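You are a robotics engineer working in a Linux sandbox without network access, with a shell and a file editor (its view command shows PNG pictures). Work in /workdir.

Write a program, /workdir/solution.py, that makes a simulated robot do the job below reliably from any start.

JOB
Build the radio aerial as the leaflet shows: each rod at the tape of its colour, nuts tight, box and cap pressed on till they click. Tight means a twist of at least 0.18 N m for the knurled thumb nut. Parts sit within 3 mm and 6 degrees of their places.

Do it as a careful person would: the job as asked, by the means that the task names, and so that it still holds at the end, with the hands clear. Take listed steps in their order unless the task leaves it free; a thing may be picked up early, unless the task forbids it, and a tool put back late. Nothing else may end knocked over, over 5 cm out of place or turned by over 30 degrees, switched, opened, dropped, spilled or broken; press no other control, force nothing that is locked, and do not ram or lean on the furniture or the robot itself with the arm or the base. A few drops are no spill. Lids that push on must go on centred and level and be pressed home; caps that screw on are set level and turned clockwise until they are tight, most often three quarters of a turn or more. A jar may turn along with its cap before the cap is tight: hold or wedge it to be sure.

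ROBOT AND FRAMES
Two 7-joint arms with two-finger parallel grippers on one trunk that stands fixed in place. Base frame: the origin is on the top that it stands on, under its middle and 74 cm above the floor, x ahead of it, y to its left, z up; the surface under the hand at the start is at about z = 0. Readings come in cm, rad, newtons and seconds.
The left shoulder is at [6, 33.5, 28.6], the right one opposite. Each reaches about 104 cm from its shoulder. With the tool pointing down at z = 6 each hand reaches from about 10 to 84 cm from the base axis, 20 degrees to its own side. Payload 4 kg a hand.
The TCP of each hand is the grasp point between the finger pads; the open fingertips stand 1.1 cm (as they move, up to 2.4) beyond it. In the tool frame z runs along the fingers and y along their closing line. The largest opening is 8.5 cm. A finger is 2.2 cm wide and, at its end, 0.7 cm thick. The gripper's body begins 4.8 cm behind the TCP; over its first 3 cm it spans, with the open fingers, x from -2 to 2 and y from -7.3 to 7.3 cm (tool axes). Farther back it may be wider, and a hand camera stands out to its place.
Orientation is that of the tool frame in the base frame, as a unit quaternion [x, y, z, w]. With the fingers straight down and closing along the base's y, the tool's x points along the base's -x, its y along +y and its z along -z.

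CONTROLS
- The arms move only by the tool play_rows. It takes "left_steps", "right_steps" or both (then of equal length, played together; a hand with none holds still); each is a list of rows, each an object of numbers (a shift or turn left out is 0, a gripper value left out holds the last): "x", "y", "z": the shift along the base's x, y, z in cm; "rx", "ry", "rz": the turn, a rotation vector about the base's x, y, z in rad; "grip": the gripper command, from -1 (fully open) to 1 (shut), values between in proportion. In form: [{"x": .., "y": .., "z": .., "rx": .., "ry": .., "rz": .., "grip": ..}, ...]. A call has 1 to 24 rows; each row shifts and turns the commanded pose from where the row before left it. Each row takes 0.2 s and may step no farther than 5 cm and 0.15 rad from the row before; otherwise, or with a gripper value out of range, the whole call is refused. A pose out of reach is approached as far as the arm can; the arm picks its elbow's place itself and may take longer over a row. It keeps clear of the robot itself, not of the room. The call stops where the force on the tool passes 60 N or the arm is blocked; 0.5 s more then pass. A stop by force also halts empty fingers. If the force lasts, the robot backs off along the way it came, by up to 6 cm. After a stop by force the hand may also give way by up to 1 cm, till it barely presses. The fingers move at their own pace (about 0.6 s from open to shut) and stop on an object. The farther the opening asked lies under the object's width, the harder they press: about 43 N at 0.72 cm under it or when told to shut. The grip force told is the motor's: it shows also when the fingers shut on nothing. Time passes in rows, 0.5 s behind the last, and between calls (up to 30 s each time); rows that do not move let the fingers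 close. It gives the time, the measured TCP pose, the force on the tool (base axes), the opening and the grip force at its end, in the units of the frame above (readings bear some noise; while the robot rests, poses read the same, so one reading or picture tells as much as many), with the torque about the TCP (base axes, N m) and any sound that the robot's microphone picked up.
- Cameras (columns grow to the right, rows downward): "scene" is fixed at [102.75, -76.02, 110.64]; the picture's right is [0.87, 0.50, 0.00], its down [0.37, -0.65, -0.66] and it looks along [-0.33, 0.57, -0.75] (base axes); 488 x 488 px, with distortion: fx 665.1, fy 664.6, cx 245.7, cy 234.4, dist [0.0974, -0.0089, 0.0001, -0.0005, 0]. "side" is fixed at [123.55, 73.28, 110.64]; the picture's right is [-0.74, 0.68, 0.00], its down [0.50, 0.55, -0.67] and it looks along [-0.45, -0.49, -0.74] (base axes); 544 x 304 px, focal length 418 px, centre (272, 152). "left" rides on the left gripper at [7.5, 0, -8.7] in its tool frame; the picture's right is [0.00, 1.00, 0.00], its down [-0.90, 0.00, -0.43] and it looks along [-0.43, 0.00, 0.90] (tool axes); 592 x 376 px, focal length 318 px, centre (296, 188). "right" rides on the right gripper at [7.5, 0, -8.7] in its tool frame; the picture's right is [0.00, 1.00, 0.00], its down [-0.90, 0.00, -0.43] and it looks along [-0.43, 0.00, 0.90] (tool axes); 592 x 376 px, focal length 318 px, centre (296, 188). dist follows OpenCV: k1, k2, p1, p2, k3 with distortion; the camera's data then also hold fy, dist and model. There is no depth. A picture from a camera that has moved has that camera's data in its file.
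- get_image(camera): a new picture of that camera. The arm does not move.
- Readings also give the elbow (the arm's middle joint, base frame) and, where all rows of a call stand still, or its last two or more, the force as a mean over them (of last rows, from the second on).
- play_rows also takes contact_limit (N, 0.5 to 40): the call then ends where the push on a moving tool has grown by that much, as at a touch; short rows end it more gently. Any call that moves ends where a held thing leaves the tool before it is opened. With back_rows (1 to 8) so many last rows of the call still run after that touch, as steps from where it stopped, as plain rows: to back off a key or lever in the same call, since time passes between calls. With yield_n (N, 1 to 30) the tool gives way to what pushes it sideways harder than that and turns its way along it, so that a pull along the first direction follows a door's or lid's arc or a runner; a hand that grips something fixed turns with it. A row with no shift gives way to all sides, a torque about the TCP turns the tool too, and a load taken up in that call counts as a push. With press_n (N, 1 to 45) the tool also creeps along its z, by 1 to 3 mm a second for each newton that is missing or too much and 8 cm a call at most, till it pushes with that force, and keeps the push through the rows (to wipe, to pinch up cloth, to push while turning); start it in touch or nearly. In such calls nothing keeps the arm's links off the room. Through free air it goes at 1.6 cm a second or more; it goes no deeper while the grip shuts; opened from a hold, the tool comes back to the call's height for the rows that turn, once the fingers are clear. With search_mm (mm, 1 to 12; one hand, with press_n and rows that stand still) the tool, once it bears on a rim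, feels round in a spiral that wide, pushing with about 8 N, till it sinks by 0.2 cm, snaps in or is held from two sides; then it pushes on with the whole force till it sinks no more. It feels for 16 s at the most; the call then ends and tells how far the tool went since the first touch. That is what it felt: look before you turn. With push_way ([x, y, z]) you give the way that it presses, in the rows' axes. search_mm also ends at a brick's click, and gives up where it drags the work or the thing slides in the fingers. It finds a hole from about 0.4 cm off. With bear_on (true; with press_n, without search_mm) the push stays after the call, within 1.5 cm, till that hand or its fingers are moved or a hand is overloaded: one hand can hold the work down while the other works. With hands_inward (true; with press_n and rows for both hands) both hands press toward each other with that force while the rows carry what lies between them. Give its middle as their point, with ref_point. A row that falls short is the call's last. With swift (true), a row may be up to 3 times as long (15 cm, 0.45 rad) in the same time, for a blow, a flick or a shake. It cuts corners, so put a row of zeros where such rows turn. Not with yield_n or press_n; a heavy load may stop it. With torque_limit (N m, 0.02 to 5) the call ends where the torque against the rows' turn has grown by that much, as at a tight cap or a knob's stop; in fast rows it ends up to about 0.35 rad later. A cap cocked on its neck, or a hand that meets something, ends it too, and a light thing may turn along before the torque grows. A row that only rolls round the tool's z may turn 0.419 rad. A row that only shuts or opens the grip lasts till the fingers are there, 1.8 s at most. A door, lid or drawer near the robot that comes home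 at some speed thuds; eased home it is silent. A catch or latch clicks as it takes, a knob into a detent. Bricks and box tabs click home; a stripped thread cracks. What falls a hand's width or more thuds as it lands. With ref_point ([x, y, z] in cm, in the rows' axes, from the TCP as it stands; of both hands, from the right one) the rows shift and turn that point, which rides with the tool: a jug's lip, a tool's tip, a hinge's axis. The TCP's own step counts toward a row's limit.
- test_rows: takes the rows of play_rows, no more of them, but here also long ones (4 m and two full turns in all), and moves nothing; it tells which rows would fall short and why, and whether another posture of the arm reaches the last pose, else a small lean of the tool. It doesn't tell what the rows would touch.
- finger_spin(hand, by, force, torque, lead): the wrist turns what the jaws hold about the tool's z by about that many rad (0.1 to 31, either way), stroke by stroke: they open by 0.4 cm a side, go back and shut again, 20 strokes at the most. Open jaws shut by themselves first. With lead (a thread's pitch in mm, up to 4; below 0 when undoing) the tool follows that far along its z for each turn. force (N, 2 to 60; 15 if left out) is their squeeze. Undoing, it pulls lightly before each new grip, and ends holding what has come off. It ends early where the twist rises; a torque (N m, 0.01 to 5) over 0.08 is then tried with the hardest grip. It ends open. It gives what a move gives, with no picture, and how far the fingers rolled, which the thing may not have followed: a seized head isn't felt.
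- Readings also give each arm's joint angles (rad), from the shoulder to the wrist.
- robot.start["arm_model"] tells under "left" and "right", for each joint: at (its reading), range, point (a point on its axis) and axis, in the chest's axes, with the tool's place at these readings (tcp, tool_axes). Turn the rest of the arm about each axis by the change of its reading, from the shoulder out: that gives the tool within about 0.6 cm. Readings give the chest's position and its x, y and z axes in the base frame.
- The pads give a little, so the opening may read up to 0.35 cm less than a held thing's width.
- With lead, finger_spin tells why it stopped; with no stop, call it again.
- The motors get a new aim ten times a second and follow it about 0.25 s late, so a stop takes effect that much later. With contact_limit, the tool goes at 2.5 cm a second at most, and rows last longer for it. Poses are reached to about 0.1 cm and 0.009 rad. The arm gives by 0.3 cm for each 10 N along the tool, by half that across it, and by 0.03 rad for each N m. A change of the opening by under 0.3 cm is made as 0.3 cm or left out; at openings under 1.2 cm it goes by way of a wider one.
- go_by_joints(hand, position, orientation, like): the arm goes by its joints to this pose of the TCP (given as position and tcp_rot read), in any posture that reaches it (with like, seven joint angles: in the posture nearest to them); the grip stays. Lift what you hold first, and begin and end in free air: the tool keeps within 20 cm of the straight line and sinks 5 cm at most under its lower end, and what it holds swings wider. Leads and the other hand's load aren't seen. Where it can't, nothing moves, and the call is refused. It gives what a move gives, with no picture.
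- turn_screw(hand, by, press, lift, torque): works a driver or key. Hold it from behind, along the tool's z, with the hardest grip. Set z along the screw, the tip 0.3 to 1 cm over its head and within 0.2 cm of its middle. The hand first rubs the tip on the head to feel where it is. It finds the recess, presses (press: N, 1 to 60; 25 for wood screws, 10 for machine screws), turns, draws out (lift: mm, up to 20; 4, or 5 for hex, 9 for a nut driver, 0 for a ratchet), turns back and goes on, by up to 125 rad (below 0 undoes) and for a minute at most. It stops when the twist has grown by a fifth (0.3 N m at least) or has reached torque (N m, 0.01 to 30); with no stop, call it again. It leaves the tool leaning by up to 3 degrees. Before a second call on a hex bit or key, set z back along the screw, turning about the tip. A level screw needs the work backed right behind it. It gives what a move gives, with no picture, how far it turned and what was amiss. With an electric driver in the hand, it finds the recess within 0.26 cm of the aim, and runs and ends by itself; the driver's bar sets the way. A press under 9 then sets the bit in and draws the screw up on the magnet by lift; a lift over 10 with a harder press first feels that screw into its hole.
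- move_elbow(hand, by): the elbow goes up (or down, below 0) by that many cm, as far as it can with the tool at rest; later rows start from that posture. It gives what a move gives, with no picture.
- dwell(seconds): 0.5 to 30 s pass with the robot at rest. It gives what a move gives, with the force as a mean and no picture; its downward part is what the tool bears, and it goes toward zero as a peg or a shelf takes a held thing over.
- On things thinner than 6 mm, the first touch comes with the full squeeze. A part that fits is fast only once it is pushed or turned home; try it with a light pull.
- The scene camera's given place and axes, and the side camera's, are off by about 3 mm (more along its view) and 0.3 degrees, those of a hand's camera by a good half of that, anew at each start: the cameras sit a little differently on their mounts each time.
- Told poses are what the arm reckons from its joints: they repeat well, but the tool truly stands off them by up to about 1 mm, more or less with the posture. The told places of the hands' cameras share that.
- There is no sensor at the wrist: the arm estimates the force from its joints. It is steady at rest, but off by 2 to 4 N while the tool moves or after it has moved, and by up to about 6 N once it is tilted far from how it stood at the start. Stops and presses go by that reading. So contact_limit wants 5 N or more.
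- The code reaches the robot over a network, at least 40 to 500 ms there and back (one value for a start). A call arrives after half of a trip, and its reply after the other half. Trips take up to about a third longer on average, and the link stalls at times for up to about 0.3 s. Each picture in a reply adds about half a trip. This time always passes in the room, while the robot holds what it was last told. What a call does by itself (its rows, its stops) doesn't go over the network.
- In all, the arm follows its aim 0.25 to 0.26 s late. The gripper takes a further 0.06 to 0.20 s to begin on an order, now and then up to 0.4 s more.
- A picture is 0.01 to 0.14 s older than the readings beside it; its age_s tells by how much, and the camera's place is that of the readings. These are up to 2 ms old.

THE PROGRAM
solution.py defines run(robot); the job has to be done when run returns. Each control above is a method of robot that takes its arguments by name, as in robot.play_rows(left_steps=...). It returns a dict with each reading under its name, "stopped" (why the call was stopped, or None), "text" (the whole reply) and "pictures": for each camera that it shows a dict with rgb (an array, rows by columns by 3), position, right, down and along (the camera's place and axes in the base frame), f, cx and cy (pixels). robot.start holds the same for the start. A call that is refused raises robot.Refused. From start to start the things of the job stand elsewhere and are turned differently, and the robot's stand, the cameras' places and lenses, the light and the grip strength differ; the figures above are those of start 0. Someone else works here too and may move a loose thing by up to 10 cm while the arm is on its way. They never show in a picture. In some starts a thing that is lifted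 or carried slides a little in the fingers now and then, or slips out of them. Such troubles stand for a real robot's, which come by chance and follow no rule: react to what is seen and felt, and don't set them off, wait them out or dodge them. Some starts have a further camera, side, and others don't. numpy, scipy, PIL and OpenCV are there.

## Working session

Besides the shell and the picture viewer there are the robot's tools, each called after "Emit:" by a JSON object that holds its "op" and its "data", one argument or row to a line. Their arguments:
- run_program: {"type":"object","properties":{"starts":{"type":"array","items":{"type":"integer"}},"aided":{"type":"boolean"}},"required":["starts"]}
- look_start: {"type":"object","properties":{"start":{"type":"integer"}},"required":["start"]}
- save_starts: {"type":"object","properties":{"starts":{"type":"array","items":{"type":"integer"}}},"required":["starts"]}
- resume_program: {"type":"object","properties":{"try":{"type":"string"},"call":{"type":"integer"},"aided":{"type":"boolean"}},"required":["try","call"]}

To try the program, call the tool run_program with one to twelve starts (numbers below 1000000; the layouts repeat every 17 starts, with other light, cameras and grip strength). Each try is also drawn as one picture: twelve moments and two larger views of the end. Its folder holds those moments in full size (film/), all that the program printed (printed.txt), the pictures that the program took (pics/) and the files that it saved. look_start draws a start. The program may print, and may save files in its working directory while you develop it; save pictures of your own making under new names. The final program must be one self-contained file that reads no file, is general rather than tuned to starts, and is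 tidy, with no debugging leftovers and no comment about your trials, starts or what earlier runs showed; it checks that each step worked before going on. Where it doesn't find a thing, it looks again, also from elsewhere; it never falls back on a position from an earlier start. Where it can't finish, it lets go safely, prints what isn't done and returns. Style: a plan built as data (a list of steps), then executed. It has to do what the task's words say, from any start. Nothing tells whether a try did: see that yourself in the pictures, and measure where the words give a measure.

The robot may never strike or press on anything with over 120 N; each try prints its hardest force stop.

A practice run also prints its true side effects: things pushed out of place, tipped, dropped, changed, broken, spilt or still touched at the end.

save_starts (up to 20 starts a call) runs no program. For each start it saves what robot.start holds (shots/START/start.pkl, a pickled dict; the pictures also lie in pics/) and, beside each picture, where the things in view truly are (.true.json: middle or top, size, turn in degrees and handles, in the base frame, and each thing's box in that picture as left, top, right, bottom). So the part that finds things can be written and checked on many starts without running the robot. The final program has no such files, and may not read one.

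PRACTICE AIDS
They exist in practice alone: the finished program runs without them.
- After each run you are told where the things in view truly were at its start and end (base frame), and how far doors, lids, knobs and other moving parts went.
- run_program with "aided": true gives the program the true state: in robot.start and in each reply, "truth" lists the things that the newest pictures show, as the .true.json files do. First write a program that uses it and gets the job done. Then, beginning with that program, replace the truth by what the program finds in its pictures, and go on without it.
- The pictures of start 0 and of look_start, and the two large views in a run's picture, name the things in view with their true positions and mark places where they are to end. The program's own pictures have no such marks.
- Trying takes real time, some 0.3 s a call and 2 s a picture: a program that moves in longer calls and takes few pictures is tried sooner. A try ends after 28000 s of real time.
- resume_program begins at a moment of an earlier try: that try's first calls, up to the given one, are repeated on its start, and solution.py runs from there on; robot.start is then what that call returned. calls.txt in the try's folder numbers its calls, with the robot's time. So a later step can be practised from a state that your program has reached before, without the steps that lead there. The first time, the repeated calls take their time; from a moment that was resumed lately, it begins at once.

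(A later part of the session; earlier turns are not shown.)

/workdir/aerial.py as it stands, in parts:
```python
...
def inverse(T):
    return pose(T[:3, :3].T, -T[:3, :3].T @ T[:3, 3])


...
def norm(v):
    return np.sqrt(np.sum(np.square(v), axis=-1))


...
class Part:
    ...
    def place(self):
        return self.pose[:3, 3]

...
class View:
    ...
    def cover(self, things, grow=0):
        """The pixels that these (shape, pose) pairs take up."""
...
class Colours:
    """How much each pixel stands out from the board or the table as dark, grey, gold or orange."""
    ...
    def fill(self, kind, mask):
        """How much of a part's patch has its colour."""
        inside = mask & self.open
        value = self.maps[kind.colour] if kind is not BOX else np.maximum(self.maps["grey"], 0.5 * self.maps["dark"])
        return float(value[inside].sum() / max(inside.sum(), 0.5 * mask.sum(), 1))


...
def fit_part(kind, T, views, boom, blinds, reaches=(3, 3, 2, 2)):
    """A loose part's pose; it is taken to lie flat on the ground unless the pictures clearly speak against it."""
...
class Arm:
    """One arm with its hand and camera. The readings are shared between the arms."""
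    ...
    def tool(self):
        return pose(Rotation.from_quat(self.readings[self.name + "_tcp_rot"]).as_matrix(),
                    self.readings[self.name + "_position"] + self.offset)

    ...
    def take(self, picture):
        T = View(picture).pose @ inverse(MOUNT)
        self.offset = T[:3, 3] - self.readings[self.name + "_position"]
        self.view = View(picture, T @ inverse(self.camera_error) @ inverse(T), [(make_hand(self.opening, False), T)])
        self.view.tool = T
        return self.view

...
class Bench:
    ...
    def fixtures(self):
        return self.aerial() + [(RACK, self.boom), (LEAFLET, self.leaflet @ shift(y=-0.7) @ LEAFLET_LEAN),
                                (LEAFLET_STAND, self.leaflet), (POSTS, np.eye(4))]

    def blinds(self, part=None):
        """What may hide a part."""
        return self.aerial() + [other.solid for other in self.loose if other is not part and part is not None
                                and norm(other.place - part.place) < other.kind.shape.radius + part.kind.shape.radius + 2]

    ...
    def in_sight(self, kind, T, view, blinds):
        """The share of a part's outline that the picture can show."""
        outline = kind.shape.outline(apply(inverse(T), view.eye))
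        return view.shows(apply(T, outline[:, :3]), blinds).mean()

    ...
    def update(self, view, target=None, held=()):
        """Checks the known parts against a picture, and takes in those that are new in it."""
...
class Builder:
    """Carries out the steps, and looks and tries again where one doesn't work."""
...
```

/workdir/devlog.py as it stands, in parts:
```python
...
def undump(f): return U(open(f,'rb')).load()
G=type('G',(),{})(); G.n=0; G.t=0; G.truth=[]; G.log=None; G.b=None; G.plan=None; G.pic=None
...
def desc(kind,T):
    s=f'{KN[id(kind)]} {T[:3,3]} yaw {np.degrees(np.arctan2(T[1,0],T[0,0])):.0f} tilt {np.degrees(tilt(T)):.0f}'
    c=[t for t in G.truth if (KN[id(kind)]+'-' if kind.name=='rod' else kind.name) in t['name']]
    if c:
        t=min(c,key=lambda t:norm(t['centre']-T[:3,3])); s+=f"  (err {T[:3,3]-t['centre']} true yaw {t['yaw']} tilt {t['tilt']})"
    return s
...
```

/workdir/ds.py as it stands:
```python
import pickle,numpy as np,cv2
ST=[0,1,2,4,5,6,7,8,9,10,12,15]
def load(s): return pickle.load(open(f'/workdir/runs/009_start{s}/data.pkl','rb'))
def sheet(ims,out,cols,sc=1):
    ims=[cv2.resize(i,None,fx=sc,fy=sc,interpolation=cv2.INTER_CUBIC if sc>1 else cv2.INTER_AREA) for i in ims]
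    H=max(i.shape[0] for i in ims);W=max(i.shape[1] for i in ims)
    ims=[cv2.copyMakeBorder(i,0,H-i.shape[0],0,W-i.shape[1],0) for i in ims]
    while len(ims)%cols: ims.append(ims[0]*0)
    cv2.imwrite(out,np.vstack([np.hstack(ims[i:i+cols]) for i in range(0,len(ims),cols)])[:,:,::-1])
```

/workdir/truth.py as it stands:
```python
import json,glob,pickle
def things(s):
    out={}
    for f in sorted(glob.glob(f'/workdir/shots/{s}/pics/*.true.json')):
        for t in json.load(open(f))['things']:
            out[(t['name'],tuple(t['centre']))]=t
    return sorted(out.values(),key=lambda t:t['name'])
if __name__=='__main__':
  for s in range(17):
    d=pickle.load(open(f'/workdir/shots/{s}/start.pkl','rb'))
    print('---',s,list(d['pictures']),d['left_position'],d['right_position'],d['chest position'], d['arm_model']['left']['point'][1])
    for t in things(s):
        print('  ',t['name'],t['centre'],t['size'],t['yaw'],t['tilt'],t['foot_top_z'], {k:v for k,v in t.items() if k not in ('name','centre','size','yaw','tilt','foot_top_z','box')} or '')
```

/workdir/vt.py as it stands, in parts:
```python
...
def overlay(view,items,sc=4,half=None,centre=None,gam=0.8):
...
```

Emit:
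{"op": "run_program", "data": {
  "starts": [0,3],
  "aided": true
}}

```text
start 0: the program ran to its end; ended at 600 s after 337 calls; force stops 0; side effects: none; picture: runs/011_start0/film.png
truly, at the start (base frame, cm): rod saddle middle [72.6, -8.0, 2.0], turned -23.0 degrees; red-tipped rod middle [58.0, 43.0, 2.6], turned 90.0 degrees; rod saddle middle [59.2, -35.3, 1.6], turned -174.0 degrees; yellow-tipped rod middle [58.0, 33.4, 2.6], turned 90.0 degrees; rod saddle middle [73.6, -21.3, 2.0], turned 15.0 degrees; green-tipped rod middle [58.0, 47.8, 2.6], turned 90.0 degrees; rod saddle middle [45.1, 5.9, 2.0], turned -22.0 degrees; blue-tipped rod middle [58.0, 38.2, 2.6], turned 90.0 degrees; knurled thumb nut middle [66.8, -23.4, 1.6], turned 2.0 degrees; knurled thumb nut middle [57.6, -24.3, 1.6], turned 46.0 degrees; knurled thumb nut middle [52.2, -25.2, 1.6], turned -89.0 degrees; knurled thumb nut middle [30.8, -21.2, 0.7], turned -47.0 degrees; feed box middle [53.0, -31.5, 3.4], turned 90.0 degrees; weather cap middle [60.3, -30.0, 1.9], turned -145.0 degrees; aerial leaflet middle [31.1, 15.6, 13.3], turned 89.0 degrees; aerial boom middle [58.0, 8.0, 5.3], turned 90.0 degrees
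truly, at the end (base frame, cm): rod saddle middle [41.7, 10.0, 1.5], turned 177.0 degrees; red-tipped rod middle [58.0, 43.0, 2.6], turned 90.0 degrees; rod saddle middle [58.1, -8.9, 4.8], turned -90.0 degrees; yellow-tipped rod middle [58.0, 33.4, 2.6], turned 90.0 degrees; rod saddle middle [58.0, 1.1, 4.8], turned -90.0 degrees; green-tipped rod middle [58.0, 47.8, 2.6], turned 90.0 degrees; rod saddle middle [58.0, 13.1, 4.8], turned -90.0 degrees; blue-tipped rod middle [58.0, 38.2, 2.6], turned 90.0 degrees; knurled thumb nut middle [66.8, -23.4, 1.6], turned 2.0 degrees; knurled thumb nut middle [57.6, -24.3, 1.6], turned 46.0 degrees; knurled thumb nut middle [52.2, -25.2, 1.6], turned -89.0 degrees; knurled thumb nut middle [30.8, -21.2, 0.7], turned -47.0 degrees; feed box middle [53.0, -31.5, 3.4], turned 90.0 degrees; weather cap middle [60.3, -30.0, 1.9], turned -145.0 degrees; jar of marmalade middle [9.0, 55.0, 17.0], turned -10.0 degrees; aerial leaflet middle [31.1, 15.6, 13.3], turned 89.0 degrees
Not done (the saddle is not where it was): saddle at the blue tape, red rod.

start 3: the program ran to its end; ended at 426 s after 248 calls; force stops 0; side effects: none; picture: runs/011_start3/film.png
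truly, at the start (base frame, cm): rod saddle middle [59.5, -17.7, 2.0], turned -168.0 degrees; red-tipped rod middle [48.0, 38.0, 2.6], turned 90.0 degrees; rod saddle middle [58.8, 0.7, 2.0], turned -106.0 degrees; yellow-tipped rod middle [48.0, 28.4, 2.6], turned 90.0 degrees; rod saddle middle [63.8, -36.5, 2.0], turned 171.0 degrees; green-tipped rod middle [48.0, 42.8, 2.6], turned 90.0 degrees; rod saddle middle [33.8, -25.1, 2.0], turned -174.0 degrees; blue-tipped rod middle [48.0, 33.2, 2.6], turned 90.0 degrees; knurled thumb nut middle [57.1, -30.9, 1.6], turned -143.0 degrees; knurled thumb nut middle [54.5, -19.4, 1.6], turned -87.0 degrees; knurled thumb nut middle [44.5, -30.5, 1.6], turned 90.0 degrees; knurled thumb nut middle [37.5, -30.5, 1.6], turned 90.0 degrees; feed box middle [43.0, -36.5, 3.4], turned 90.0 degrees; weather cap middle [50.3, -36.4, 1.9], turned -29.0 degrees; aerial boom middle [48.0, 3.0, 5.3], turned 90.0 degrees; aerial board middle [48.0, 3.0, 2.1], turned 90.0 degrees
truly, at the end (base frame, cm): rod saddle middle [60.0, -10.0, 2.0], turned 180.0 degrees; red-tipped rod middle [48.0, 38.0, 2.6], turned 90.0 degrees; rod saddle middle [58.8, 0.7, 2.0], turned -106.0 degrees; yellow-tipped rod middle [48.0, 28.4, 2.6], turned 90.0 degrees; rod saddle middle [48.0, -14.0, 4.8], turned 90.0 degrees; green-tipped rod middle [48.0, 42.8, 2.6], turned 90.0 degrees; rod saddle middle [48.0, -4.0, 4.8], turned -90.0 degrees; blue-tipped rod middle [48.0, 33.2, 2.6], turned 90.0 degrees; knurled thumb nut middle [57.1, -30.9, 1.6], turned -143.0 degrees; knurled thumb nut middle [54.5, -19.4, 1.6], turned -87.0 degrees; knurled thumb nut middle [44.5, -30.5, 1.6], turned 90.0 degrees; knurled thumb nut middle [37.5, -30.5,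 1.6], turned 90.0 degrees; feed box middle [43.0, -36.5, 3.4], turned 90.0 degrees; weather cap middle [50.3, -36.4, 1.9], turned -29.0 degrees
Not done (no hand gets a view of the place): saddle at the green tape, saddle at the blue tape, red rod.
```

```bash
cd /workdir; cat > L <<'E'
#!/bin/bash
# L run start [from to] : log without the call lines ; with -c all lines
f=/workdir/runs/$(printf %03d $1)_start$2/log.txt
if [ "$5" = c ]; then awk -v a=${3:-0} -v b=${4:-99999} '$1>=a&&$1<=b' $f | cut -c1-230; else awk -v a=${3:-0} -v b=${4:-99999} '$1>=a&&$1<=b' $f | grep -v '    \. ' | cut -c1-200; fi
E
chmod +x L; ./L 11 0 0 260
```

```text
   0    0.0 calibration [array([ 0.  , -0.04,  0.52]), array([-0.15,  0.12, -0.04])]
   0    0.0  > view_of
   4   14.2  > view_of
   7   17.8  > view_of
  10   21.3  > view_of
  13   24.5  > view_of
  16   28.6   + new red [57.96 42.85  2.72] yaw -90 tilt 9  (err [-0.04 -0.15  0.12] true yaw 90.0 tilt 15)
  16   28.6   + new yellow [57.94 33.31  2.75] yaw -90 tilt 11  (err [-0.06 -0.09  0.15] true yaw 90.0 tilt 15)
  16   28.6   + new green [57.94 47.66  2.78] yaw -90 tilt 14  (err [-0.06 -0.14  0.18] true yaw 90.0 tilt 15)
  16   28.6   + new blue [58.   37.95  2.6 ] yaw -90 tilt 3  (err [-0.   -0.25 -0.  ] true yaw 90.0 tilt 15)
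  16   28.6   + new nut [ 66.8  -23.61   1.6 ] yaw -0 tilt 0  (err [-0.   -0.21 -0.  ] true yaw 2.0 tilt 0)
  16   28.6   + new nut [ 57.6  -24.49   1.6 ] yaw -0 tilt 0  (err [-0.   -0.19 -0.  ] true yaw 46.0 tilt 0)
  16   28.6   + new nut [ 52.2  -25.37   1.6 ] yaw 0 tilt 0  (err [-0.   -0.17 -0.  ] true yaw -89.0 tilt 0)
  16   28.6   + new saddle [ 73.6  -21.54   1.98] yaw 15 tilt 0  (err [-0.   -0.24 -0.02] true yaw 15.0 tilt 0)
  16   28.6   + new saddle [45.06  5.83  1.98] yaw 157 tilt 0  (err [-0.04 -0.07 -0.02] true yaw -22.0 tilt 0)
  16   28.6   + new box [ 52.94 -31.66   3.39] yaw 89 tilt 0  (err [-0.06 -0.16 -0.01] true yaw 90.0 tilt 0)
  16   28.6   + new cap [ 60.31 -30.23   1.81] yaw 0 tilt 0  (err [ 0.01 -0.23 -0.09] true yaw -145.0 tilt 0)
  16   28.6   + new saddle [72.61 -8.18  1.98] yaw 157 tilt 0  (err [ 0.01 -0.18 -0.02] true yaw -23.0 tilt 0)
  16   28.6   + new saddle [ 59.17 -35.44   1.6 ] yaw 6 tilt 18  (err [-0.03 -0.14  0.  ] true yaw -174.0 tilt 17)
  16   28.6   + new nut [ 30.82 -21.33   0.7 ] yaw 0 tilt 0  (err [ 0.02 -0.13 -0.  ] true yaw -47.0 tilt 0)
  16   28.6 bench ('red', 'yellow', 'green', 'blue') boom [58.01  7.85 -0.01] yaw 89.94 true [58.0, 8.0, 5.3] 90.0 0 leaflet [40.23 15.62 -0.13]
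  16   28.6 ==== STEP saddle at the red tape cpu 22
  20   48.0   refit saddle [ 59.25 -35.19   1.63] yaw 6 tilt 17  (err [0.05 0.11 0.03] true yaw -174.0 tilt 17) share 0.80
  22   51.5 pick right final saddle [ 59.25 -35.19   1.63] yaw 6 tilt 17  (err [0.05 0.11 0.03] true yaw -174.0 tilt 17) lean 17/0 open 4.2 width 2.6
  24   54.1   refit saddle [ 59.17 -35.22   1.7 ] yaw 6 tilt 17  (err [-0.03  0.08  0.1 ] true yaw -174.0 tilt 17) share 0.70
  28   62.8  > thread_on
  30   67.0   grasp moved [0.02 0.04 0.  ] [0.08 0.14 0.11] saddle [58.   -9.06  9.7 ] yaw 90 tilt 0  (err [-0.    0.14  0.1 ] true yaw -90.0 tilt 3)
  30   67.0   track True boom [58.08  8.07 -0.02] yaw 89.87 true [58.0, 8.0, 5.3] 90.0 0
  39   83.1   track True boom [58.1   8.08 -0.02] yaw 90.04 true [58.0, 8.0, 5.3] 90.0 0
  39   83.1   seated local [-16.99  -0.04   4.83] saddle [58.15 -8.91  4.8 ] yaw 90 tilt 0  (err [ 0.05  0.09 -0.  ] true yaw -90.0 tilt 0)
  39   83.1 ==== STEP saddle at the yellow tape cpu 25
  43   89.1   refit nut [ 66.88 -23.34   1.59] yaw 2 tilt 0  (err [ 0.08  0.06 -0.01] true yaw 2.0 tilt 0) share 0.83
  43   89.1   refit saddle [ 73.65 -21.26   1.98] yaw 15 tilt 0  (err [ 0.05  0.04 -0.02] true yaw 15.0 tilt 0) share 0.85
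  45   93.0 pick right final saddle [ 73.65 -21.26   1.98] yaw 15 tilt 0  (err [ 0.05  0.04 -0.02] true yaw 15.0 tilt 0) lean 0/0 open 5.2 width 3.6
  47   94.8   refit saddle [ 73.67 -21.25   1.97] yaw 15 tilt 0  (err [ 0.07  0.05 -0.03] true yaw 15.0 tilt 0) share 0.79
  51  103.5  > thread_on
  53  108.3   grasp moved [-0.01  0.    0.  ] [ 0.03 -0.01 -0.04] saddle [58.04  1.    9.72] yaw -90 tilt 0  (err [0.04 0.1  0.02] true yaw -90.0 tilt 1)
  53  108.3   track True boom [58.07  8.07  0.01] yaw 90.10 true [58.0, 8.0, 5.3] 90.0 0
  61  122.0   track True boom [58.08  8.03  0.02] yaw 89.96 true [58.0, 8.0, 5.3] 90.0 0
  61  122.0   seated local [-7.    0.04  4.72] saddle [58.04  1.04  4.74] yaw -90 tilt 0  (err [ 0.04  0.04 -0.06] true yaw -90.0 tilt 0)
  61  122.0 ==== STEP saddle at the green tape cpu 28
  65  126.2   refit saddle [72.64 -7.94  1.98] yaw 158 tilt 0  (err [ 0.04  0.06 -0.02] true yaw -23.0 tilt 0) share 0.60
  67  131.0 pick right final saddle [72.64 -7.94  1.98] yaw 158 tilt 0  (err [ 0.04  0.06 -0.02] true yaw -23.0 tilt 0) lean 15/15 open 4.2 width 2.6
  69  133.0   refit saddle [72.65 -7.96  1.98] yaw 158 tilt 0  (err [ 0.05  0.04 -0.02] true yaw -23.0 tilt 0) share 0.59
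  73  144.4  > thread_on
  75  148.9   grasp moved [ 0.58  0.08 -0.48] [ 0.09 -4.48  0.06] saddle [58.53 12.91 10.24] yaw 90 tilt 4  (err [0.43 0.01 0.64] true yaw -90.0 tilt 0)
  75  148.9   track True boom [58.07  8.08  0.  ] yaw 90.11 true [58.0, 8.0, 5.3] 90.0 0
  81  157.9   grasp moved [-0.01  0.02  0.  ] [ 0.04 -0.37 -0.04] saddle [58.01 13.07  9.98] yaw 90 tilt 1  (err [ 0.41 -0.03  0.68] true yaw -90.0 tilt 4)
  81  157.9   track True boom [58.07  8.07  0.01] yaw 90.09 true [58.0, 8.0, 5.3] 90.0 0
  87  166.1   grasp moved [ 0.01  0.   -0.  ] [ 0.05  0.01 -0.03] saddle [58.12 13.07  9.98] yaw 90 tilt 0  (err [ 0.42 -0.03  0.68] true yaw -90.0 tilt 5)
  87  166.1   track True boom [58.07  8.07  0.  ] yaw 90.05 true [58.0, 8.0, 5.3] 90.0 0
  93  174.7   grasp moved [-0.  0. -0.] [ 0.04 -0.   -0.02] saddle [58.09 13.05  9.96] yaw 90 tilt 0  (err [ 0.39 -0.05  0.66] true yaw -90.0 tilt 5)
  93  174.7   track True boom [58.07  8.07 -0.  ] yaw 90.01 true [58.0, 8.0, 5.3] 90.0 0
  99  182.9   grasp moved [ 0.02 -0.   -0.  ] [0.02 0.01 0.  ] saddle [57.95 13.14 10.04] yaw 90 tilt 0  (err [0.35 0.04 0.64] true yaw -90.0 tilt 5)
  99  182.9   track True boom [58.07  8.09  0.01] yaw 90.01 true [58.0, 8.0, 5.3] 90.0 0
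 105  191.2   grasp moved [-0.01  0.   -0.  ] [ 0.03  0.06 -0.01] saddle [58.05 13.02 10.04] yaw 90 tilt 0  (err [ 0.35 -0.08  0.64] true yaw -90.0 tilt 5)
 105  191.2   track True boom [58.07  8.06  0.  ] yaw 89.99 true [58.0, 8.0, 5.3] 90.0 0
 111  199.5   grasp moved [ 0. -0. -0.] [ 0.03 -0.23 -0.02] saddle [58.04 13.16 10.01] yaw 90 tilt 0  (err [ 0.44 -0.04  0.61] true yaw -90.0 tilt 5)
 111  199.5   track True boom [58.09  8.09 -0.  ] yaw 90.01 true [58.0, 8.0, 5.3] 90.0 0
 119  215.1   grasp moved [-0.  0.  0.] [ 0.04  0.   -0.01] saddle [58.27 13.08  6.55] yaw 90 tilt 0  (err [ 0.37 -0.02  0.65] true yaw -90.0 tilt 5)
 119  215.1   track True boom [58.06  8.11  0.03] yaw 89.95 true [58.0, 8.0, 5.3] 90.0 1
 125  224.9   grasp moved [ 0. -0.  0.] [ 0.03 -0.07  0.02] saddle [58.21 13.07  6.51] yaw 90 tilt 0  (err [ 0.41 -0.03  0.61] true yaw -90.0 tilt 5)
 125  224.9   track True boom [58.04  8.11  0.03] yaw 89.94 true [57.9, 8.0, 5.3] 90.0 2
 130  232.8   grasp moved [-0.  0.  0.] [ 0.03 -0.06  0.  ] saddle [58.13 12.92  6.4 ] yaw 90 tilt 0  (err [0.33 0.02 0.6 ] true yaw -90.0 tilt 5)
 130  232.8   track True boom [57.99  8.11  0.  ] yaw 89.97 true [57.9, 8.0, 5.4] 90.0 3
 136  242.7   grasp moved [ 0. -0.  0.] [ 0.04 -0.06 -0.01] saddle [58.13 13.04  6.51] yaw 90 tilt 0  (err [ 0.33 -0.06  0.61] true yaw -90.0 tilt 5)
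 136  242.7   track True boom [57.99  8.13  0.  ] yaw 89.94 true [57.9, 8.1, 5.4] 90.0 3
 142  252.5   grasp moved [-0. -0.  0.] [ 0.03 -0.01  0.  ] saddle [58.13 13.19  6.45] yaw 90 tilt 0  (err [ 0.33 -0.01  0.65] true yaw -90.0 tilt 5)
 142  252.5   track True boom [57.99  8.22  0.  ] yaw 89.95 true [57.9, 8.1, 5.4] 90.0 3
 147  262.3 TROUBLE the saddle does not go on @ thread_on < g < mount
 147  262.3  > recover
 152  268.6   refit saddle None 
 152  268.6   - gone saddle [45.06  5.83  1.98] yaw 157 tilt 0  (err [-0.34  0.13 -0.02] true yaw -26.0 tilt 0)
 152  268.6   + new saddle [41.99  9.76  1.6 ] yaw -9 tilt 156  (err [0.09 0.06 0.1 ] true yaw 172.0 tilt 156)
 152  268.6 TROUBLE the saddle is not where it was @ inspect < advance < do
 152  268.6  > recover
 152  268.6  > put_down
 154  273.3   grasp moved [0. 0. 0.] [ 0. -0.  0.] saddle [47.99  1.16  6.98] yaw 90 tilt 0  (err [ 2.59 -4.54  4.98] true yaw -26.0 tilt 0)
 161  284.5   refit saddle None 
 161  284.5   - gone saddle [48.04  1.2   1.98] yaw 90 tilt 0  (err [ 3.34 -4.9  -0.02] true yaw -27.0 tilt 0)
 161  284.5   + new saddle [44.72  6.22  1.98] yaw 153 tilt 0  (err [ 0.02  0.12 -0.02] true yaw -27.0 tilt 0)
 161  284.5 TROUBLE the saddle is not where it was @ inspect < advance < do
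 161  284.5  > recover
 164  289.9   refit saddle [41.99  9.71  1.6 ] yaw -8 tilt 157  (err [0.09 0.01 0.1 ] true yaw 172.0 tilt 156) share 0.74
 164  289.9   refit saddle [44.75  6.2   1.98] yaw 153 tilt 0  (err [ 0.05  0.1  -0.02] true yaw -27.0 tilt 0) share 0.79
 166  294.1 pick right final saddle [44.75  6.2   1.98] yaw 153 tilt 0  (err [ 0.05  0.1  -0.02] true yaw -27.0 tilt 0) lean 0/0 open 5.2 width 3.6
 168  296.5   refit saddle None 
 168  296.5   refit saddle None 
 168  296.5   - gone saddle [44.75  6.2   1.98] yaw 153 tilt 0  (err [ 0.05  0.1  -0.02] true yaw -27.0 tilt 0)
 168  296.5 TROUBLE the saddle is not where it was @ pick < g < advance
 168  296.5  > recover
 173  303.5   refit saddle [41.96  9.75  1.59] yaw -8 tilt 157  (err [0.06 0.05 0.09] true yaw 172.0 tilt 156) share 0.81
 173  303.5   + new saddle [44.72  6.2   1.98] yaw 153 tilt 0  (err [ 0.02  0.1  -0.02] true yaw -27.0 tilt 0)
 176  310.3   refit saddle [44.72  6.22  1.98] yaw 153 tilt 0  (err [ 0.02  0.12 -0.02] true yaw -27.0 tilt 0) share 0.70
 178  314.1 pick right to [47.98 -0.77  1.98] saddle [44.72  6.22  1.98] yaw 153 tilt 0  (err [ 0.02  0.12 -0.02] true yaw -27.0 tilt 0) lean 0/0 open 5.2 width 3.6
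 180  315.9   refit saddle None 
 180  315.9   refit saddle None 
 180  315.9   - gone saddle [44.72  6.22  1.98] yaw 153 tilt 0  (err [ 0.02  0.12 -0.02] true yaw -27.0 tilt 0)
 180  315.9 TROUBLE the saddle is not where it was @ pick < g < advance
 180  315.9  > recover
 185  323.2   refit saddle [41.94  9.74  1.59] yaw -8 tilt 157  (err [0.04 0.04 0.09] true yaw 172.0 tilt 156) share 0.78
 185  323.2   + new saddle [44.67  6.19  2.26] yaw 153 tilt 10  (err [-0.03  0.09  0.26] true yaw -27.0 tilt 0)
 188  329.4   refit saddle [44.73  6.2   1.98] yaw 153 tilt 0  (err [ 0.03  0.1  -0.02] true yaw -27.0 tilt 0) share 0.65
 190  333.4 pick right to [47.98 -0.77  1.98] saddle [44.73  6.2   1.98] yaw 153 tilt 0  (err [ 0.03  0.1  -0.02] true yaw -27.0 tilt 0) lean 0/0 open 5.2 width 3.6
 192  335.8   refit saddle None 
 192  335.8   refit saddle None 
 192  335.8   - gone saddle [44.73  6.2   1.98] yaw 153 tilt 0  (err [ 0.03  0.1  -0.02] true yaw -27.0 tilt 0)
 192  335.8 TROUBLE the saddle is not where it was @ pick < g < advance
 192  335.8  > recover
 198  347.3   refit saddle None 
 198  347.3   - gone saddle [41.98  9.73  1.58] yaw -8 tilt 156  (err [0.08 0.03 0.08] true yaw 172.0 tilt 156)
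 198  347.3   + new saddle [44.7   6.22  1.98] yaw 153 tilt 0  (err [ 0.    0.12 -0.02] true yaw -27.0 tilt 0)
 198  347.3 TROUBLE the saddle is not where it was @ inspect < advance < do
 198  347.3  > recover
 201  351.6   refit saddle [44.72  6.22  1.98] yaw 153 tilt 0  (err [ 0.02  0.12 -0.02] true yaw -27.0 tilt 0) share 0.81
 203  355.3 pick right final saddle [44.72  6.22  1.98] yaw 153 tilt 0  (err [ 0.02  0.12 -0.02] true yaw -27.0 tilt 0) lean 0/0 open 4.2 width 2.6
 205  358.9   refit saddle [44.7   6.2   1.98] yaw 153 tilt 0  (err [ 0.    0.1  -0.02] true yaw -27.0 tilt 0) share 0.59
 209  369.2  > thread_on
 211  373.3   grasp moved [0.09 0.01 0.  ] [-0.02  0.04 -0.07] saddle [58.09 13.24  9.74] yaw 90 tilt 0  (err [ 0.09  0.04 -0.06] true yaw -90.0 tilt 0)
 211  373.3   track True boom [58.1   8.19  0.01] yaw 89.92 true [58.0, 8.1, 5.3] 90.0 0
 219  387.4   track True boom [58.08  8.18 -0.  ] yaw 89.89 true [58.0, 8.1, 5.3] 90.0 0
 219  387.4   seated local [4.98 0.03 4.66] saddle [58.06 13.17  4.66] yaw 90 tilt 0  (err [ 0.06  0.07 -0.14] true yaw -90.0 tilt 0)
 219  387.4 ==== STEP saddle at the blue tape cpu 75
 219  387.4  > view_of
 223  393.1   ~ moved blue [58.05 38.27  2.6 ] yaw -90 tilt 14  (err [0.05 0.07 0.  ] true yaw 90.0 tilt 15)
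 223  393.1   + new saddle [41.82 10.61  2.3 ] yaw 86 tilt 170  (err [0.12 0.61 0.8 ] true yaw 177.0 tilt 156)
 227  402.7   refit saddle None 
 227  402.7   - gone saddle [41.82 10.61  2.3 ] yaw 86 tilt 170  (err [0.12 0.61 0.8 ] true yaw 177.0 tilt 156)
 227  402.7 TROUBLE the saddle is not where it was @ inspect < advance < do
 227  402.7  > recover
 228  407.7  > view_of
 231  410.1  > view_of
 234  415.0  > view_of
 237  419.2  > view_of
 240  424.1  > view_of
 243  427.6   - gone box [ 52.9  -31.61   3.39] yaw 89 tilt 0  (err [-0.1  -0.11 -0.01] true yaw 90.0 tilt 0)
 243  427.6   + new saddle [41.69  9.8   1.57] yaw -3 tilt 155  (err [-0.01 -0.2   0.07] true yaw 177.0 tilt 156)
 246  433.0   refit saddle None 
 246  433.0   - gone saddle [41.69  9.8   1.57] yaw -3 tilt 155  (err [-0.01 -0.2   0.07] true yaw 177.0 tilt 156)
 246  433.0 TROUBLE the saddle is not where it was @ inspect < advance < do
 246  433.0  > recover
 246  433.0  > view_of
 249  437.9  > view_of
 252  443.6   ~ moved blue [57.99 37.97  2.51] yaw -90 tilt 4  (err [-0.01 -0.23 -0.09] true yaw 90.0 tilt 15)
 252  443.6   + new saddle [41.65  9.94  1.58] yaw -4 tilt 156  (err [-0.05 -0.06  0.08] true yaw 177.0 tilt 156)
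 255  448.4   refit saddle None 
 255  448.4   - gone saddle [41.65  9.94  1.58] yaw -4 tilt 156  (err [-0.05 -0.06  0.08] true yaw 177.0 tilt 156)
 255  448.4 TROUBLE the saddle is not where it was @ inspect < advance < do
 255  448.4  > recover
 255  448.4  > view_of
 258  453.3  > view_of
```

```bash
cd /workdir && ./L 11 3 0 200 | grep -v "track True" | sed 's/(err/(/; s/true yaw//' | cut -c1-150 | head -90
cat > st.py <<'E'
from devlog import *
import glob
from vt import overlay
from ds import sheet
class NoRobot: pass
def state(run,start,n):
    d=f'/workdir/runs/{run:03d}_start{start}/st'
    f=[f for f in sorted(glob.glob(d+'/*_look.pkl')) if int(os.path.basename(f)[:4])<=n][-1]
    st=undump(f); name,pic=st['pic']; pic['rgb']=cv2.imdecode(pic['rgb'],1); G.truth=st['truth']
    b=Builder.__new__(Builder); b.robot=None; b.bench=st['bench']; b.arms=[]
    for v in st['arms']:
        a=Arm.__new__(Arm); vars(a).update(v); a.readings=st['readings']; a.robot=None; b.arms.append(a)
        if a.name==name: arm=a; view=a.take(pic)
    for a in b.arms: a.view=view
    b.active=[a for a in b.arms if a.name==st['active']][0]; b.plan=st['plan']
    return b,arm,view
def near(b,xy): return min(b.bench.loose,key=lambda p:norm(p.place[:2]-xy))
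E
```

```text
   0    0.0 calibration [array([-0.24,  0.02,  0.27]), array([ 0.02, -0.06, -0.04])]
   0    0.0  > view_of
   4   14.3  > view_of
   7   18.0  > view_of
  10   21.9  > view_of
  13   25.2  > view_of
  16   29.2   + new red [48.05 37.98  2.56] yaw -90 tilt 20  ( [ 0.05 -0.02 -0.04]  90.0 tilt 15)
  16   29.2   + new yellow [48.01 28.33  2.67] yaw -90 tilt 13  ( [ 0.01 -0.07  0.07]  90.0 tilt 15)
  16   29.2   + new green [48.04 42.7   2.55] yaw -90 tilt 62  ( [ 0.04 -0.1  -0.05]  90.0 tilt 15)
  16   29.2   + new blue [48.03 33.13  2.6 ] yaw -90 tilt 14  ( [ 0.03 -0.07 -0.  ]  90.0 tilt 15)
  16   29.2   + new cap [ 50.43 -36.63   1.81] yaw -0 tilt 0  ( [ 0.13 -0.23 -0.09]  -29.0 tilt 0)
  16   29.2   + new nut [ 44.58 -30.62   1.6 ] yaw -0 tilt 0  ( [ 0.08 -0.12 -0.  ]  90.0 tilt 0)
  16   29.2   + new nut [ 54.57 -19.52   1.6 ] yaw -0 tilt 0  ( [ 0.07 -0.12 -0.  ]  -87.0 tilt 0)
  16   29.2   + new nut [ 57.18 -31.02   1.6 ] yaw 0 tilt 0  ( [ 0.08 -0.12  0.  ]  -143.0 tilt 0)
  16   29.2   + new nut [ 37.57 -30.63   1.6 ] yaw -0 tilt 0  ( [ 0.07 -0.13  0.  ]  90.0 tilt 0)
  16   29.2   + new saddle [ 63.9  -36.69   1.98] yaw -8 tilt 0  ( [ 0.1  -0.19 -0.02]  171.0 tilt 0)
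  16   29.2   + new saddle [58.87  0.57  1.98] yaw 74 tilt 0  ( [ 0.07 -0.13 -0.02]  -106.0 tilt 0)
  16   29.2   + new saddle [ 33.86 -25.26   1.98] yaw 6 tilt 0  ( [ 0.06 -0.16 -0.02]  -174.0 tilt 0)
  16   29.2   + new box [ 43.01 -36.58   3.39] yaw 91 tilt 0  ( [ 0.01 -0.08 -0.01]  90.0 tilt 0)
  16   29.2   + new saddle [ 59.53 -17.79   1.98] yaw 12 tilt 0  ( [ 0.03 -0.09 -0.02]  -168.0 tilt 0)
  16   29.2 bench ('red', 'yellow', 'green', 'blue') boom [48.01  2.87  0.  ] yaw 89.96 true [48.0, 3.0, 5.3] 90.0 0 leaflet [28.16  4.09  0.08]
  16   29.2 ==== STEP saddle at the red tape cpu 21
  20   47.5   refit saddle [ 63.95 -36.53   2.23] yaw -9 tilt 10  ( [ 0.15 -0.03  0.23]  171.0 tilt 0) share 0.71
  22   51.2 pick right final saddle [ 63.95 -36.53   2.23] yaw -9 tilt 10  ( [ 0.15 -0.03  0.23]  171.0 tilt 0) lean 10/0 open 5.2 width 3.6
  24   54.3   refit saddle [ 63.83 -36.52   1.98] yaw -9 tilt 0  ( [ 0.03 -0.02 -0.02]  171.0 tilt 0) share 0.78
  28   64.0  > thread_on
  30   68.3   grasp moved [-0.03  0.   -0.  ] [0.   0.08 0.01] saddle [ 47.98 -14.22   9.71] yaw -90 tilt 0  ( [ 0.08 -0.02  0.01]  90.0 tilt 1)
  38   82.5   seated local [-16.99  -0.05   4.78] saddle [ 48.11 -13.97   4.78] yaw -90 tilt 0  ( [ 0.11  0.03 -0.02]  90.0 tilt 0)
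  38   82.5 ==== STEP saddle at the yellow tape cpu 23
  42   87.0   refit nut [ 37.55 -30.5    1.6 ] yaw -1 tilt 0  ( [ 0.05 -0.   -0.  ]  90.0 tilt 0) share 0.87
  42   87.0   refit saddle [ 33.84 -25.08   1.98] yaw 6 tilt 0  ( [ 0.04  0.02 -0.02]  -174.0 tilt 0) share 0.62
  44   90.8 pick right final saddle [ 33.84 -25.08   1.98] yaw 6 tilt 0  ( [ 0.04  0.02 -0.02]  -174.0 tilt 0) lean 0/0 open 4.2 width 2.6
  46   92.5   refit saddle [ 33.85 -25.06   1.98] yaw 6 tilt 0  ( [ 0.05  0.04 -0.02]  -174.0 tilt 0) share 0.62
  50  102.2  > thread_on
  52  106.9   grasp moved [0.02 0.01 0.  ] [ 0.03 -0.03 -0.07] saddle [48.11 -4.1   9.68] yaw 90 tilt 0  ( [ 0.11 -0.   -0.02]  -90.0 tilt 0)
  61  122.7   seated local [-7.01 -0.01  4.79] saddle [48.07 -4.    4.8 ] yaw 90 tilt 0  ( [ 0.07  0.   -0.  ]  -90.0 tilt 0)
  61  122.7 ==== STEP saddle at the green tape cpu 27
  65  127.1   refit nut [ 54.64 -19.39   1.67] yaw -5 tilt 7  ( [0.14 0.01 0.07]  -87.0 tilt 0) share 0.93
  65  127.1   refit saddle [ 59.57 -17.7    1.98] yaw 12 tilt 0  ( [ 0.07 -0.   -0.02]  -168.0 tilt 0) share 0.81
  85  140.0 pick right to [ 60.04 -10.04   1.98] saddle [ 59.57 -17.7    1.98] yaw 12 tilt 0  ( [ 0.07 -0.   -0.02]  -168.0 tilt 0) lean 0/0 open 5.2 
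  87  146.5   refit saddle [ 59.58 -17.69   1.98] yaw 12 tilt 0  ( [ 0.08  0.01 -0.02]  -168.0 tilt 0) share 0.79
  91  155.6  > put_down
  93  158.5   grasp moved [ 0.01 -0.    0.  ] [-0.04 -0.71  0.04] saddle [ 60.04 -10.03   6.98] yaw -0 tilt 1  ( [ 0.04  0.07 -0.02]  -180.0 tilt 1)
 101  171.0   refit saddle [ 60.05 -10.1    1.98] yaw -0 tilt 0  ( [ 0.15 -0.   -0.02]  180.0 tilt 0) share 0.76
 114  180.0 pick right to [ 60.04 -10.04   1.98] saddle [ 60.05 -10.1    1.98] yaw -0 tilt 0  ( [ 0.15 -0.   -0.02]  180.0 tilt 0) lean 0/0 open 4.2 w
 116  185.1   refit saddle [ 59.99 -10.14   1.99] yaw -0 tilt 0  ( [ 0.09 -0.04 -0.01]  180.0 tilt 0) share 0.59
 120  196.1  > put_down
 122  197.4   grasp moved [0.   0.01 0.  ] [-0.   -0.2  -0.07] saddle [60.09 -9.93  6.89] yaw -0 tilt 0  ( [ 0.09 -0.03 -0.01]  180.0 tilt 0)
 130  209.6   refit saddle [ 60.06 -10.04   1.98] yaw 1 tilt 0  ( [ 0.06 -0.04 -0.02]  -180.0 tilt 0) share 0.58
 144  224.4 pick right to [ 60.04 -10.04   1.98] saddle [ 60.06 -10.04   1.98] yaw 1 tilt 0  ( [ 0.06 -0.04 -0.02]  -180.0 tilt 0) lean 0/0 open 4.2 w
 146  226.1   refit saddle [ 60.06 -10.01   1.98] yaw 0 tilt 0  ( [ 0.06 -0.01 -0.02]  -180.0 tilt 0) share 0.58
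 150  237.0  > put_down
 152  238.3   grasp moved [0.01 0.01 0.  ] [-0.06 -0.22 -0.02] saddle [ 60.04 -10.07   6.94] yaw -0 tilt 0  ( [ 0.04  0.03 -0.06]  180.0 tilt 1)
 160  249.9   refit saddle [60.21 -9.68  2.88] yaw -96 tilt 87  ( [0.21 0.32 0.88]  180.0 tilt 0) share 0.70
 160  249.9   ~ moved saddle [60.21 -9.68  2.88] yaw -96 tilt 87  ( [0.21 0.32 0.88]  180.0 tilt 0)
 160  249.9   + new saddle [ 60.05 -10.01   1.98] yaw 0 tilt 0  ( [ 0.05 -0.01 -0.02]  180.0 tilt 0)
 163  264.7 TROUBLE no hand can take the saddle @ advance < do < g
 163  264.7  > recover
 169  305.2 TROUBLE no hand can take the saddle @ advance < do < g
 169  305.2  > recover
 175  335.7 TROUBLE no hand can take the saddle @ advance < do < g
 175  335.7  > recover
 190  345.6 TROUBLE no hand gets a view of the place @ look_at < inspect < advance
 190  345.6  > recover
```

```bash
cd /workdir && ./L 11 3 61 87 c | cut -c1-330 | head -30;  cat > d.py <<'E'
from st import *
ims=[]
b,arm,v=state(11,0,75); T=v.tool@inverse(arm.grasp); ims.append(overlay(v,[(SADDLE.shape,T,[])],sc=3,half=80))
b2,arm2,_=state(11,0,81); ims.append(overlay(v,[(SADDLE.shape,v.tool@inverse(arm2.grasp),[])],sc=3,half=80))
for run,s,n,xy in((11,0,168,(44.7,6.2)),(11,0,246,(41.7,9.8)),(11,3,160,(60,-10)),(11,0,69,(72.6,-8))):
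    b,arm,v=state(run,s,n); p=near(b,xy); ims.append(overlay(v,[(SADDLE.shape,p.pose,[])],sc=3,half=80))
    c=Colours(v,b.bench.boom,b.bench.fixtures()); f=fit_part(SADDLE,p.pose,[v],b.bench.boom,b.bench.blinds(p),(5,4,3,2))
    print(n,desc(SADDLE,f.pose),f.share,f.length,c.fill(SADDLE,v.cover([(SADDLE.shape,f.pose)])),b.bench.in_sight(SADDLE,f.pose,v,b.bench.blinds(p)))
sheet(ims,'view/a.png',3)
E
python3 d.py
```

```text
  61  122.7   track True boom [48.09  3.01  0.01] yaw 89.77 true [48.0, 3.0, 5.3] 90.0 0
  61  122.7   seated local [-7.01 -0.01  4.79] saddle [48.07 -4.    4.8 ] yaw 90 tilt 0  (err [ 0.07  0.   -0.  ] true yaw -90.0 tilt 0)
  61  122.7 ==== STEP saddle at the green tape cpu 27
  63  125.8    . play_r r 5  p [ 59.5  -18.05  12.88] F [-0.5, -1.1, 1.7] w 3.6 q7 2.126  
  64  127.1    . play_r r 1  p [ 59.49 -18.02  12.89] F [-0.5, -1.1, 1.7] w 6.0 q7 2.126  
  65  127.1   refit nut [ 54.64 -19.39   1.67] yaw -5 tilt 7  (err [0.14 0.01 0.07] true yaw -87.0 tilt 0) share 0.93
  65  127.1   refit saddle [ 59.57 -17.7    1.98] yaw 12 tilt 0  (err [ 0.07 -0.   -0.02] true yaw -168.0 tilt 0) share 0.81
  66  131.8    . play_r r 1  p [ 59.49 -18.02  12.89] F [-0.4, -1.1, 1.7] w 5.2 q7 2.126  
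  67  131.8    . test_rows right hand would fall short: row 4, 5 (row 4: joint 1 at its end (1 is at the shoulder); short by 13.6 cm and 0.82 rad; another posture of the arm reaches the last pose)
  68  131.8    . test_rows right hand would fall short: row 4, 5 (row 4: joint 1 at its end (1 is at the shoulder); short by 13.7 cm and 0.646 rad; another posture of the arm reaches the last pose)
  69  131.8    . test_rows right hand would fall short: row 4, 5 (row 4: joint 1 at its end (1 is at the shoulder); short by 13.7 cm and 0.838 rad; another posture of the arm reaches the last pose)
  70  131.8    . test_rows right hand would fall short: row 4, 5 (row 4: joint 1 at its end (1 is at the shoulder); short by 13.5 cm and 0.838 rad; another posture of the arm reaches the last pose)
  71  134.8    . play_r r 1  p [ 59.49 -18.02  12.89] F [-0.4, -1.1, 1.7] w 4.19 q7 2.126  
  72  134.8    . test_rows right hand would fall short: row 4, 5 (row 4: joint 1 at its end (1 is at the shoulder); short by 13.7 cm and 0.646 rad; another posture of the arm reaches the last pose)
  73  136.5    . play_r r 1  p [ 59.49 -18.01  12.89] F [-0.4, -1.1, 1.7] w 5.2 q7 2.126  
  74  136.5    . test_rows right hand would fall short: row 4, 5 (row 4: joint 1 at its end (1 is at the shoulder); short by 13.7 cm and 0.646 rad; another posture of the arm reaches the last pose)
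  75  138.3    . play_r r 1  p [ 59.49 -18.02  12.89] F [-0.4, -1.1, 1.7] w 4.19 q7 2.126  
  76  138.3    . test_rows right hand would fall short: row 4, 5 (row 4: joint 1 at its end (1 is at the shoulder); short by 13.6 cm and 0.82 rad; another posture of the arm reaches the last pose)
  77  140.0    . play_r r 1  p [ 59.49 -18.02  12.88] F [-0.5, -1.1, 1.7] w 5.2 q7 2.126  
  78  140.0    . test_rows right hand would fall short: row 4, 5 (row 4: joint 1 at its end (1 is at the shoulder); short by 13.7 cm and 0.646 rad; another posture of the arm reaches the last pose)
  79  140.0    . test_rows right hand would fall short: row 4, 5 (row 4: joint 1 at its end (1 is at the shoulder); short by 8.3 cm and 0.052 rad; another posture of the arm reaches the last pose)
  80  140.0    . test_rows right hand would fall short: row 4, 5 (row 4: joint 1 at its end (1 is at the shoulder); short by 8.3 cm and 0.087 rad; another posture of the arm reaches the last pose)
  81  140.0    . test_rows right hand would fall short: row 4, 5 (row 4: joint 1 at its end (1 is at the shoulder); short by 8.3 cm and 0.209 rad; another posture of the arm reaches the last pose)
  82  140.0    . test_rows right hand would fall short: row 4, 5 (row 4: joint 1 at its end (1 is at the shoulder); short by 8.3 cm and 0.349 rad; another posture of the arm reaches the last pose)
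  83  140.0    . test_rows right hand would fall short: row 4, 5 (row 4: joint 1 at its end (1 is at the shoulder); short by 8.1 cm and 0.471 rad; another posture of the arm reaches the last pose)
  84  140.0    . test_rows right hand would fall short: row 4, 5 (row 4: joint 1 at its end (1 is at the shoulder); short by 8.4 cm and 0.052 rad; another posture of the arm reaches the last pose)
  85  140.0 pick right to [ 60.04 -10.04   1.98] saddle [ 59.57 -17.7    1.98] yaw 12 tilt 0  (err [ 0.07 -0.   -0.02] true yaw -168.0 tilt 0) lean 0/0 open 5.2 width 3.6
  86  146.5    . play_r r 3  p [ 59.53 -17.75   9.39] F [2.6, -2.7, -0.2] w 5.2 q7 2.295  
  87  146.5   refit saddle [ 59.58 -17.69   1.98] yaw 12 tilt 0  (err [ 0.08  0.01 -0.02] true yaw -168.0 tilt 0) share 0.79
168 saddle [44.729  6.206  1.982] yaw 153 tilt 0  (err [ 0.029  0.106 -0.018] true yaw -27.0 tilt 0) 0.7430036069345518 580.2895178449327 0.4556358433976958 1.0
246 saddle [41.718  9.931  1.635] yaw -4 tilt 155  (err [ 0.018 -0.069  0.135] true yaw 177.0 tilt 156) 0.7495091181450413 483.77788848574164 0.3092142339865993 1.0
160 saddle [ 60.045 -10.006   1.985] yaw 0 tilt 0  (err [ 0.045 -0.006 -0.015] true yaw 180.0 tilt 0) 0.571306540620092 501.63520340254735 0.9435676628059441 1.0
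69 saddle [72.647 -7.964  1.976] yaw 157 tilt 0  (err [ 0.047  0.036 -0.024] true yaw -23.0 tilt 0) 0.587869348132028 576.1720127610783 0.8585585925702205 1.0
```

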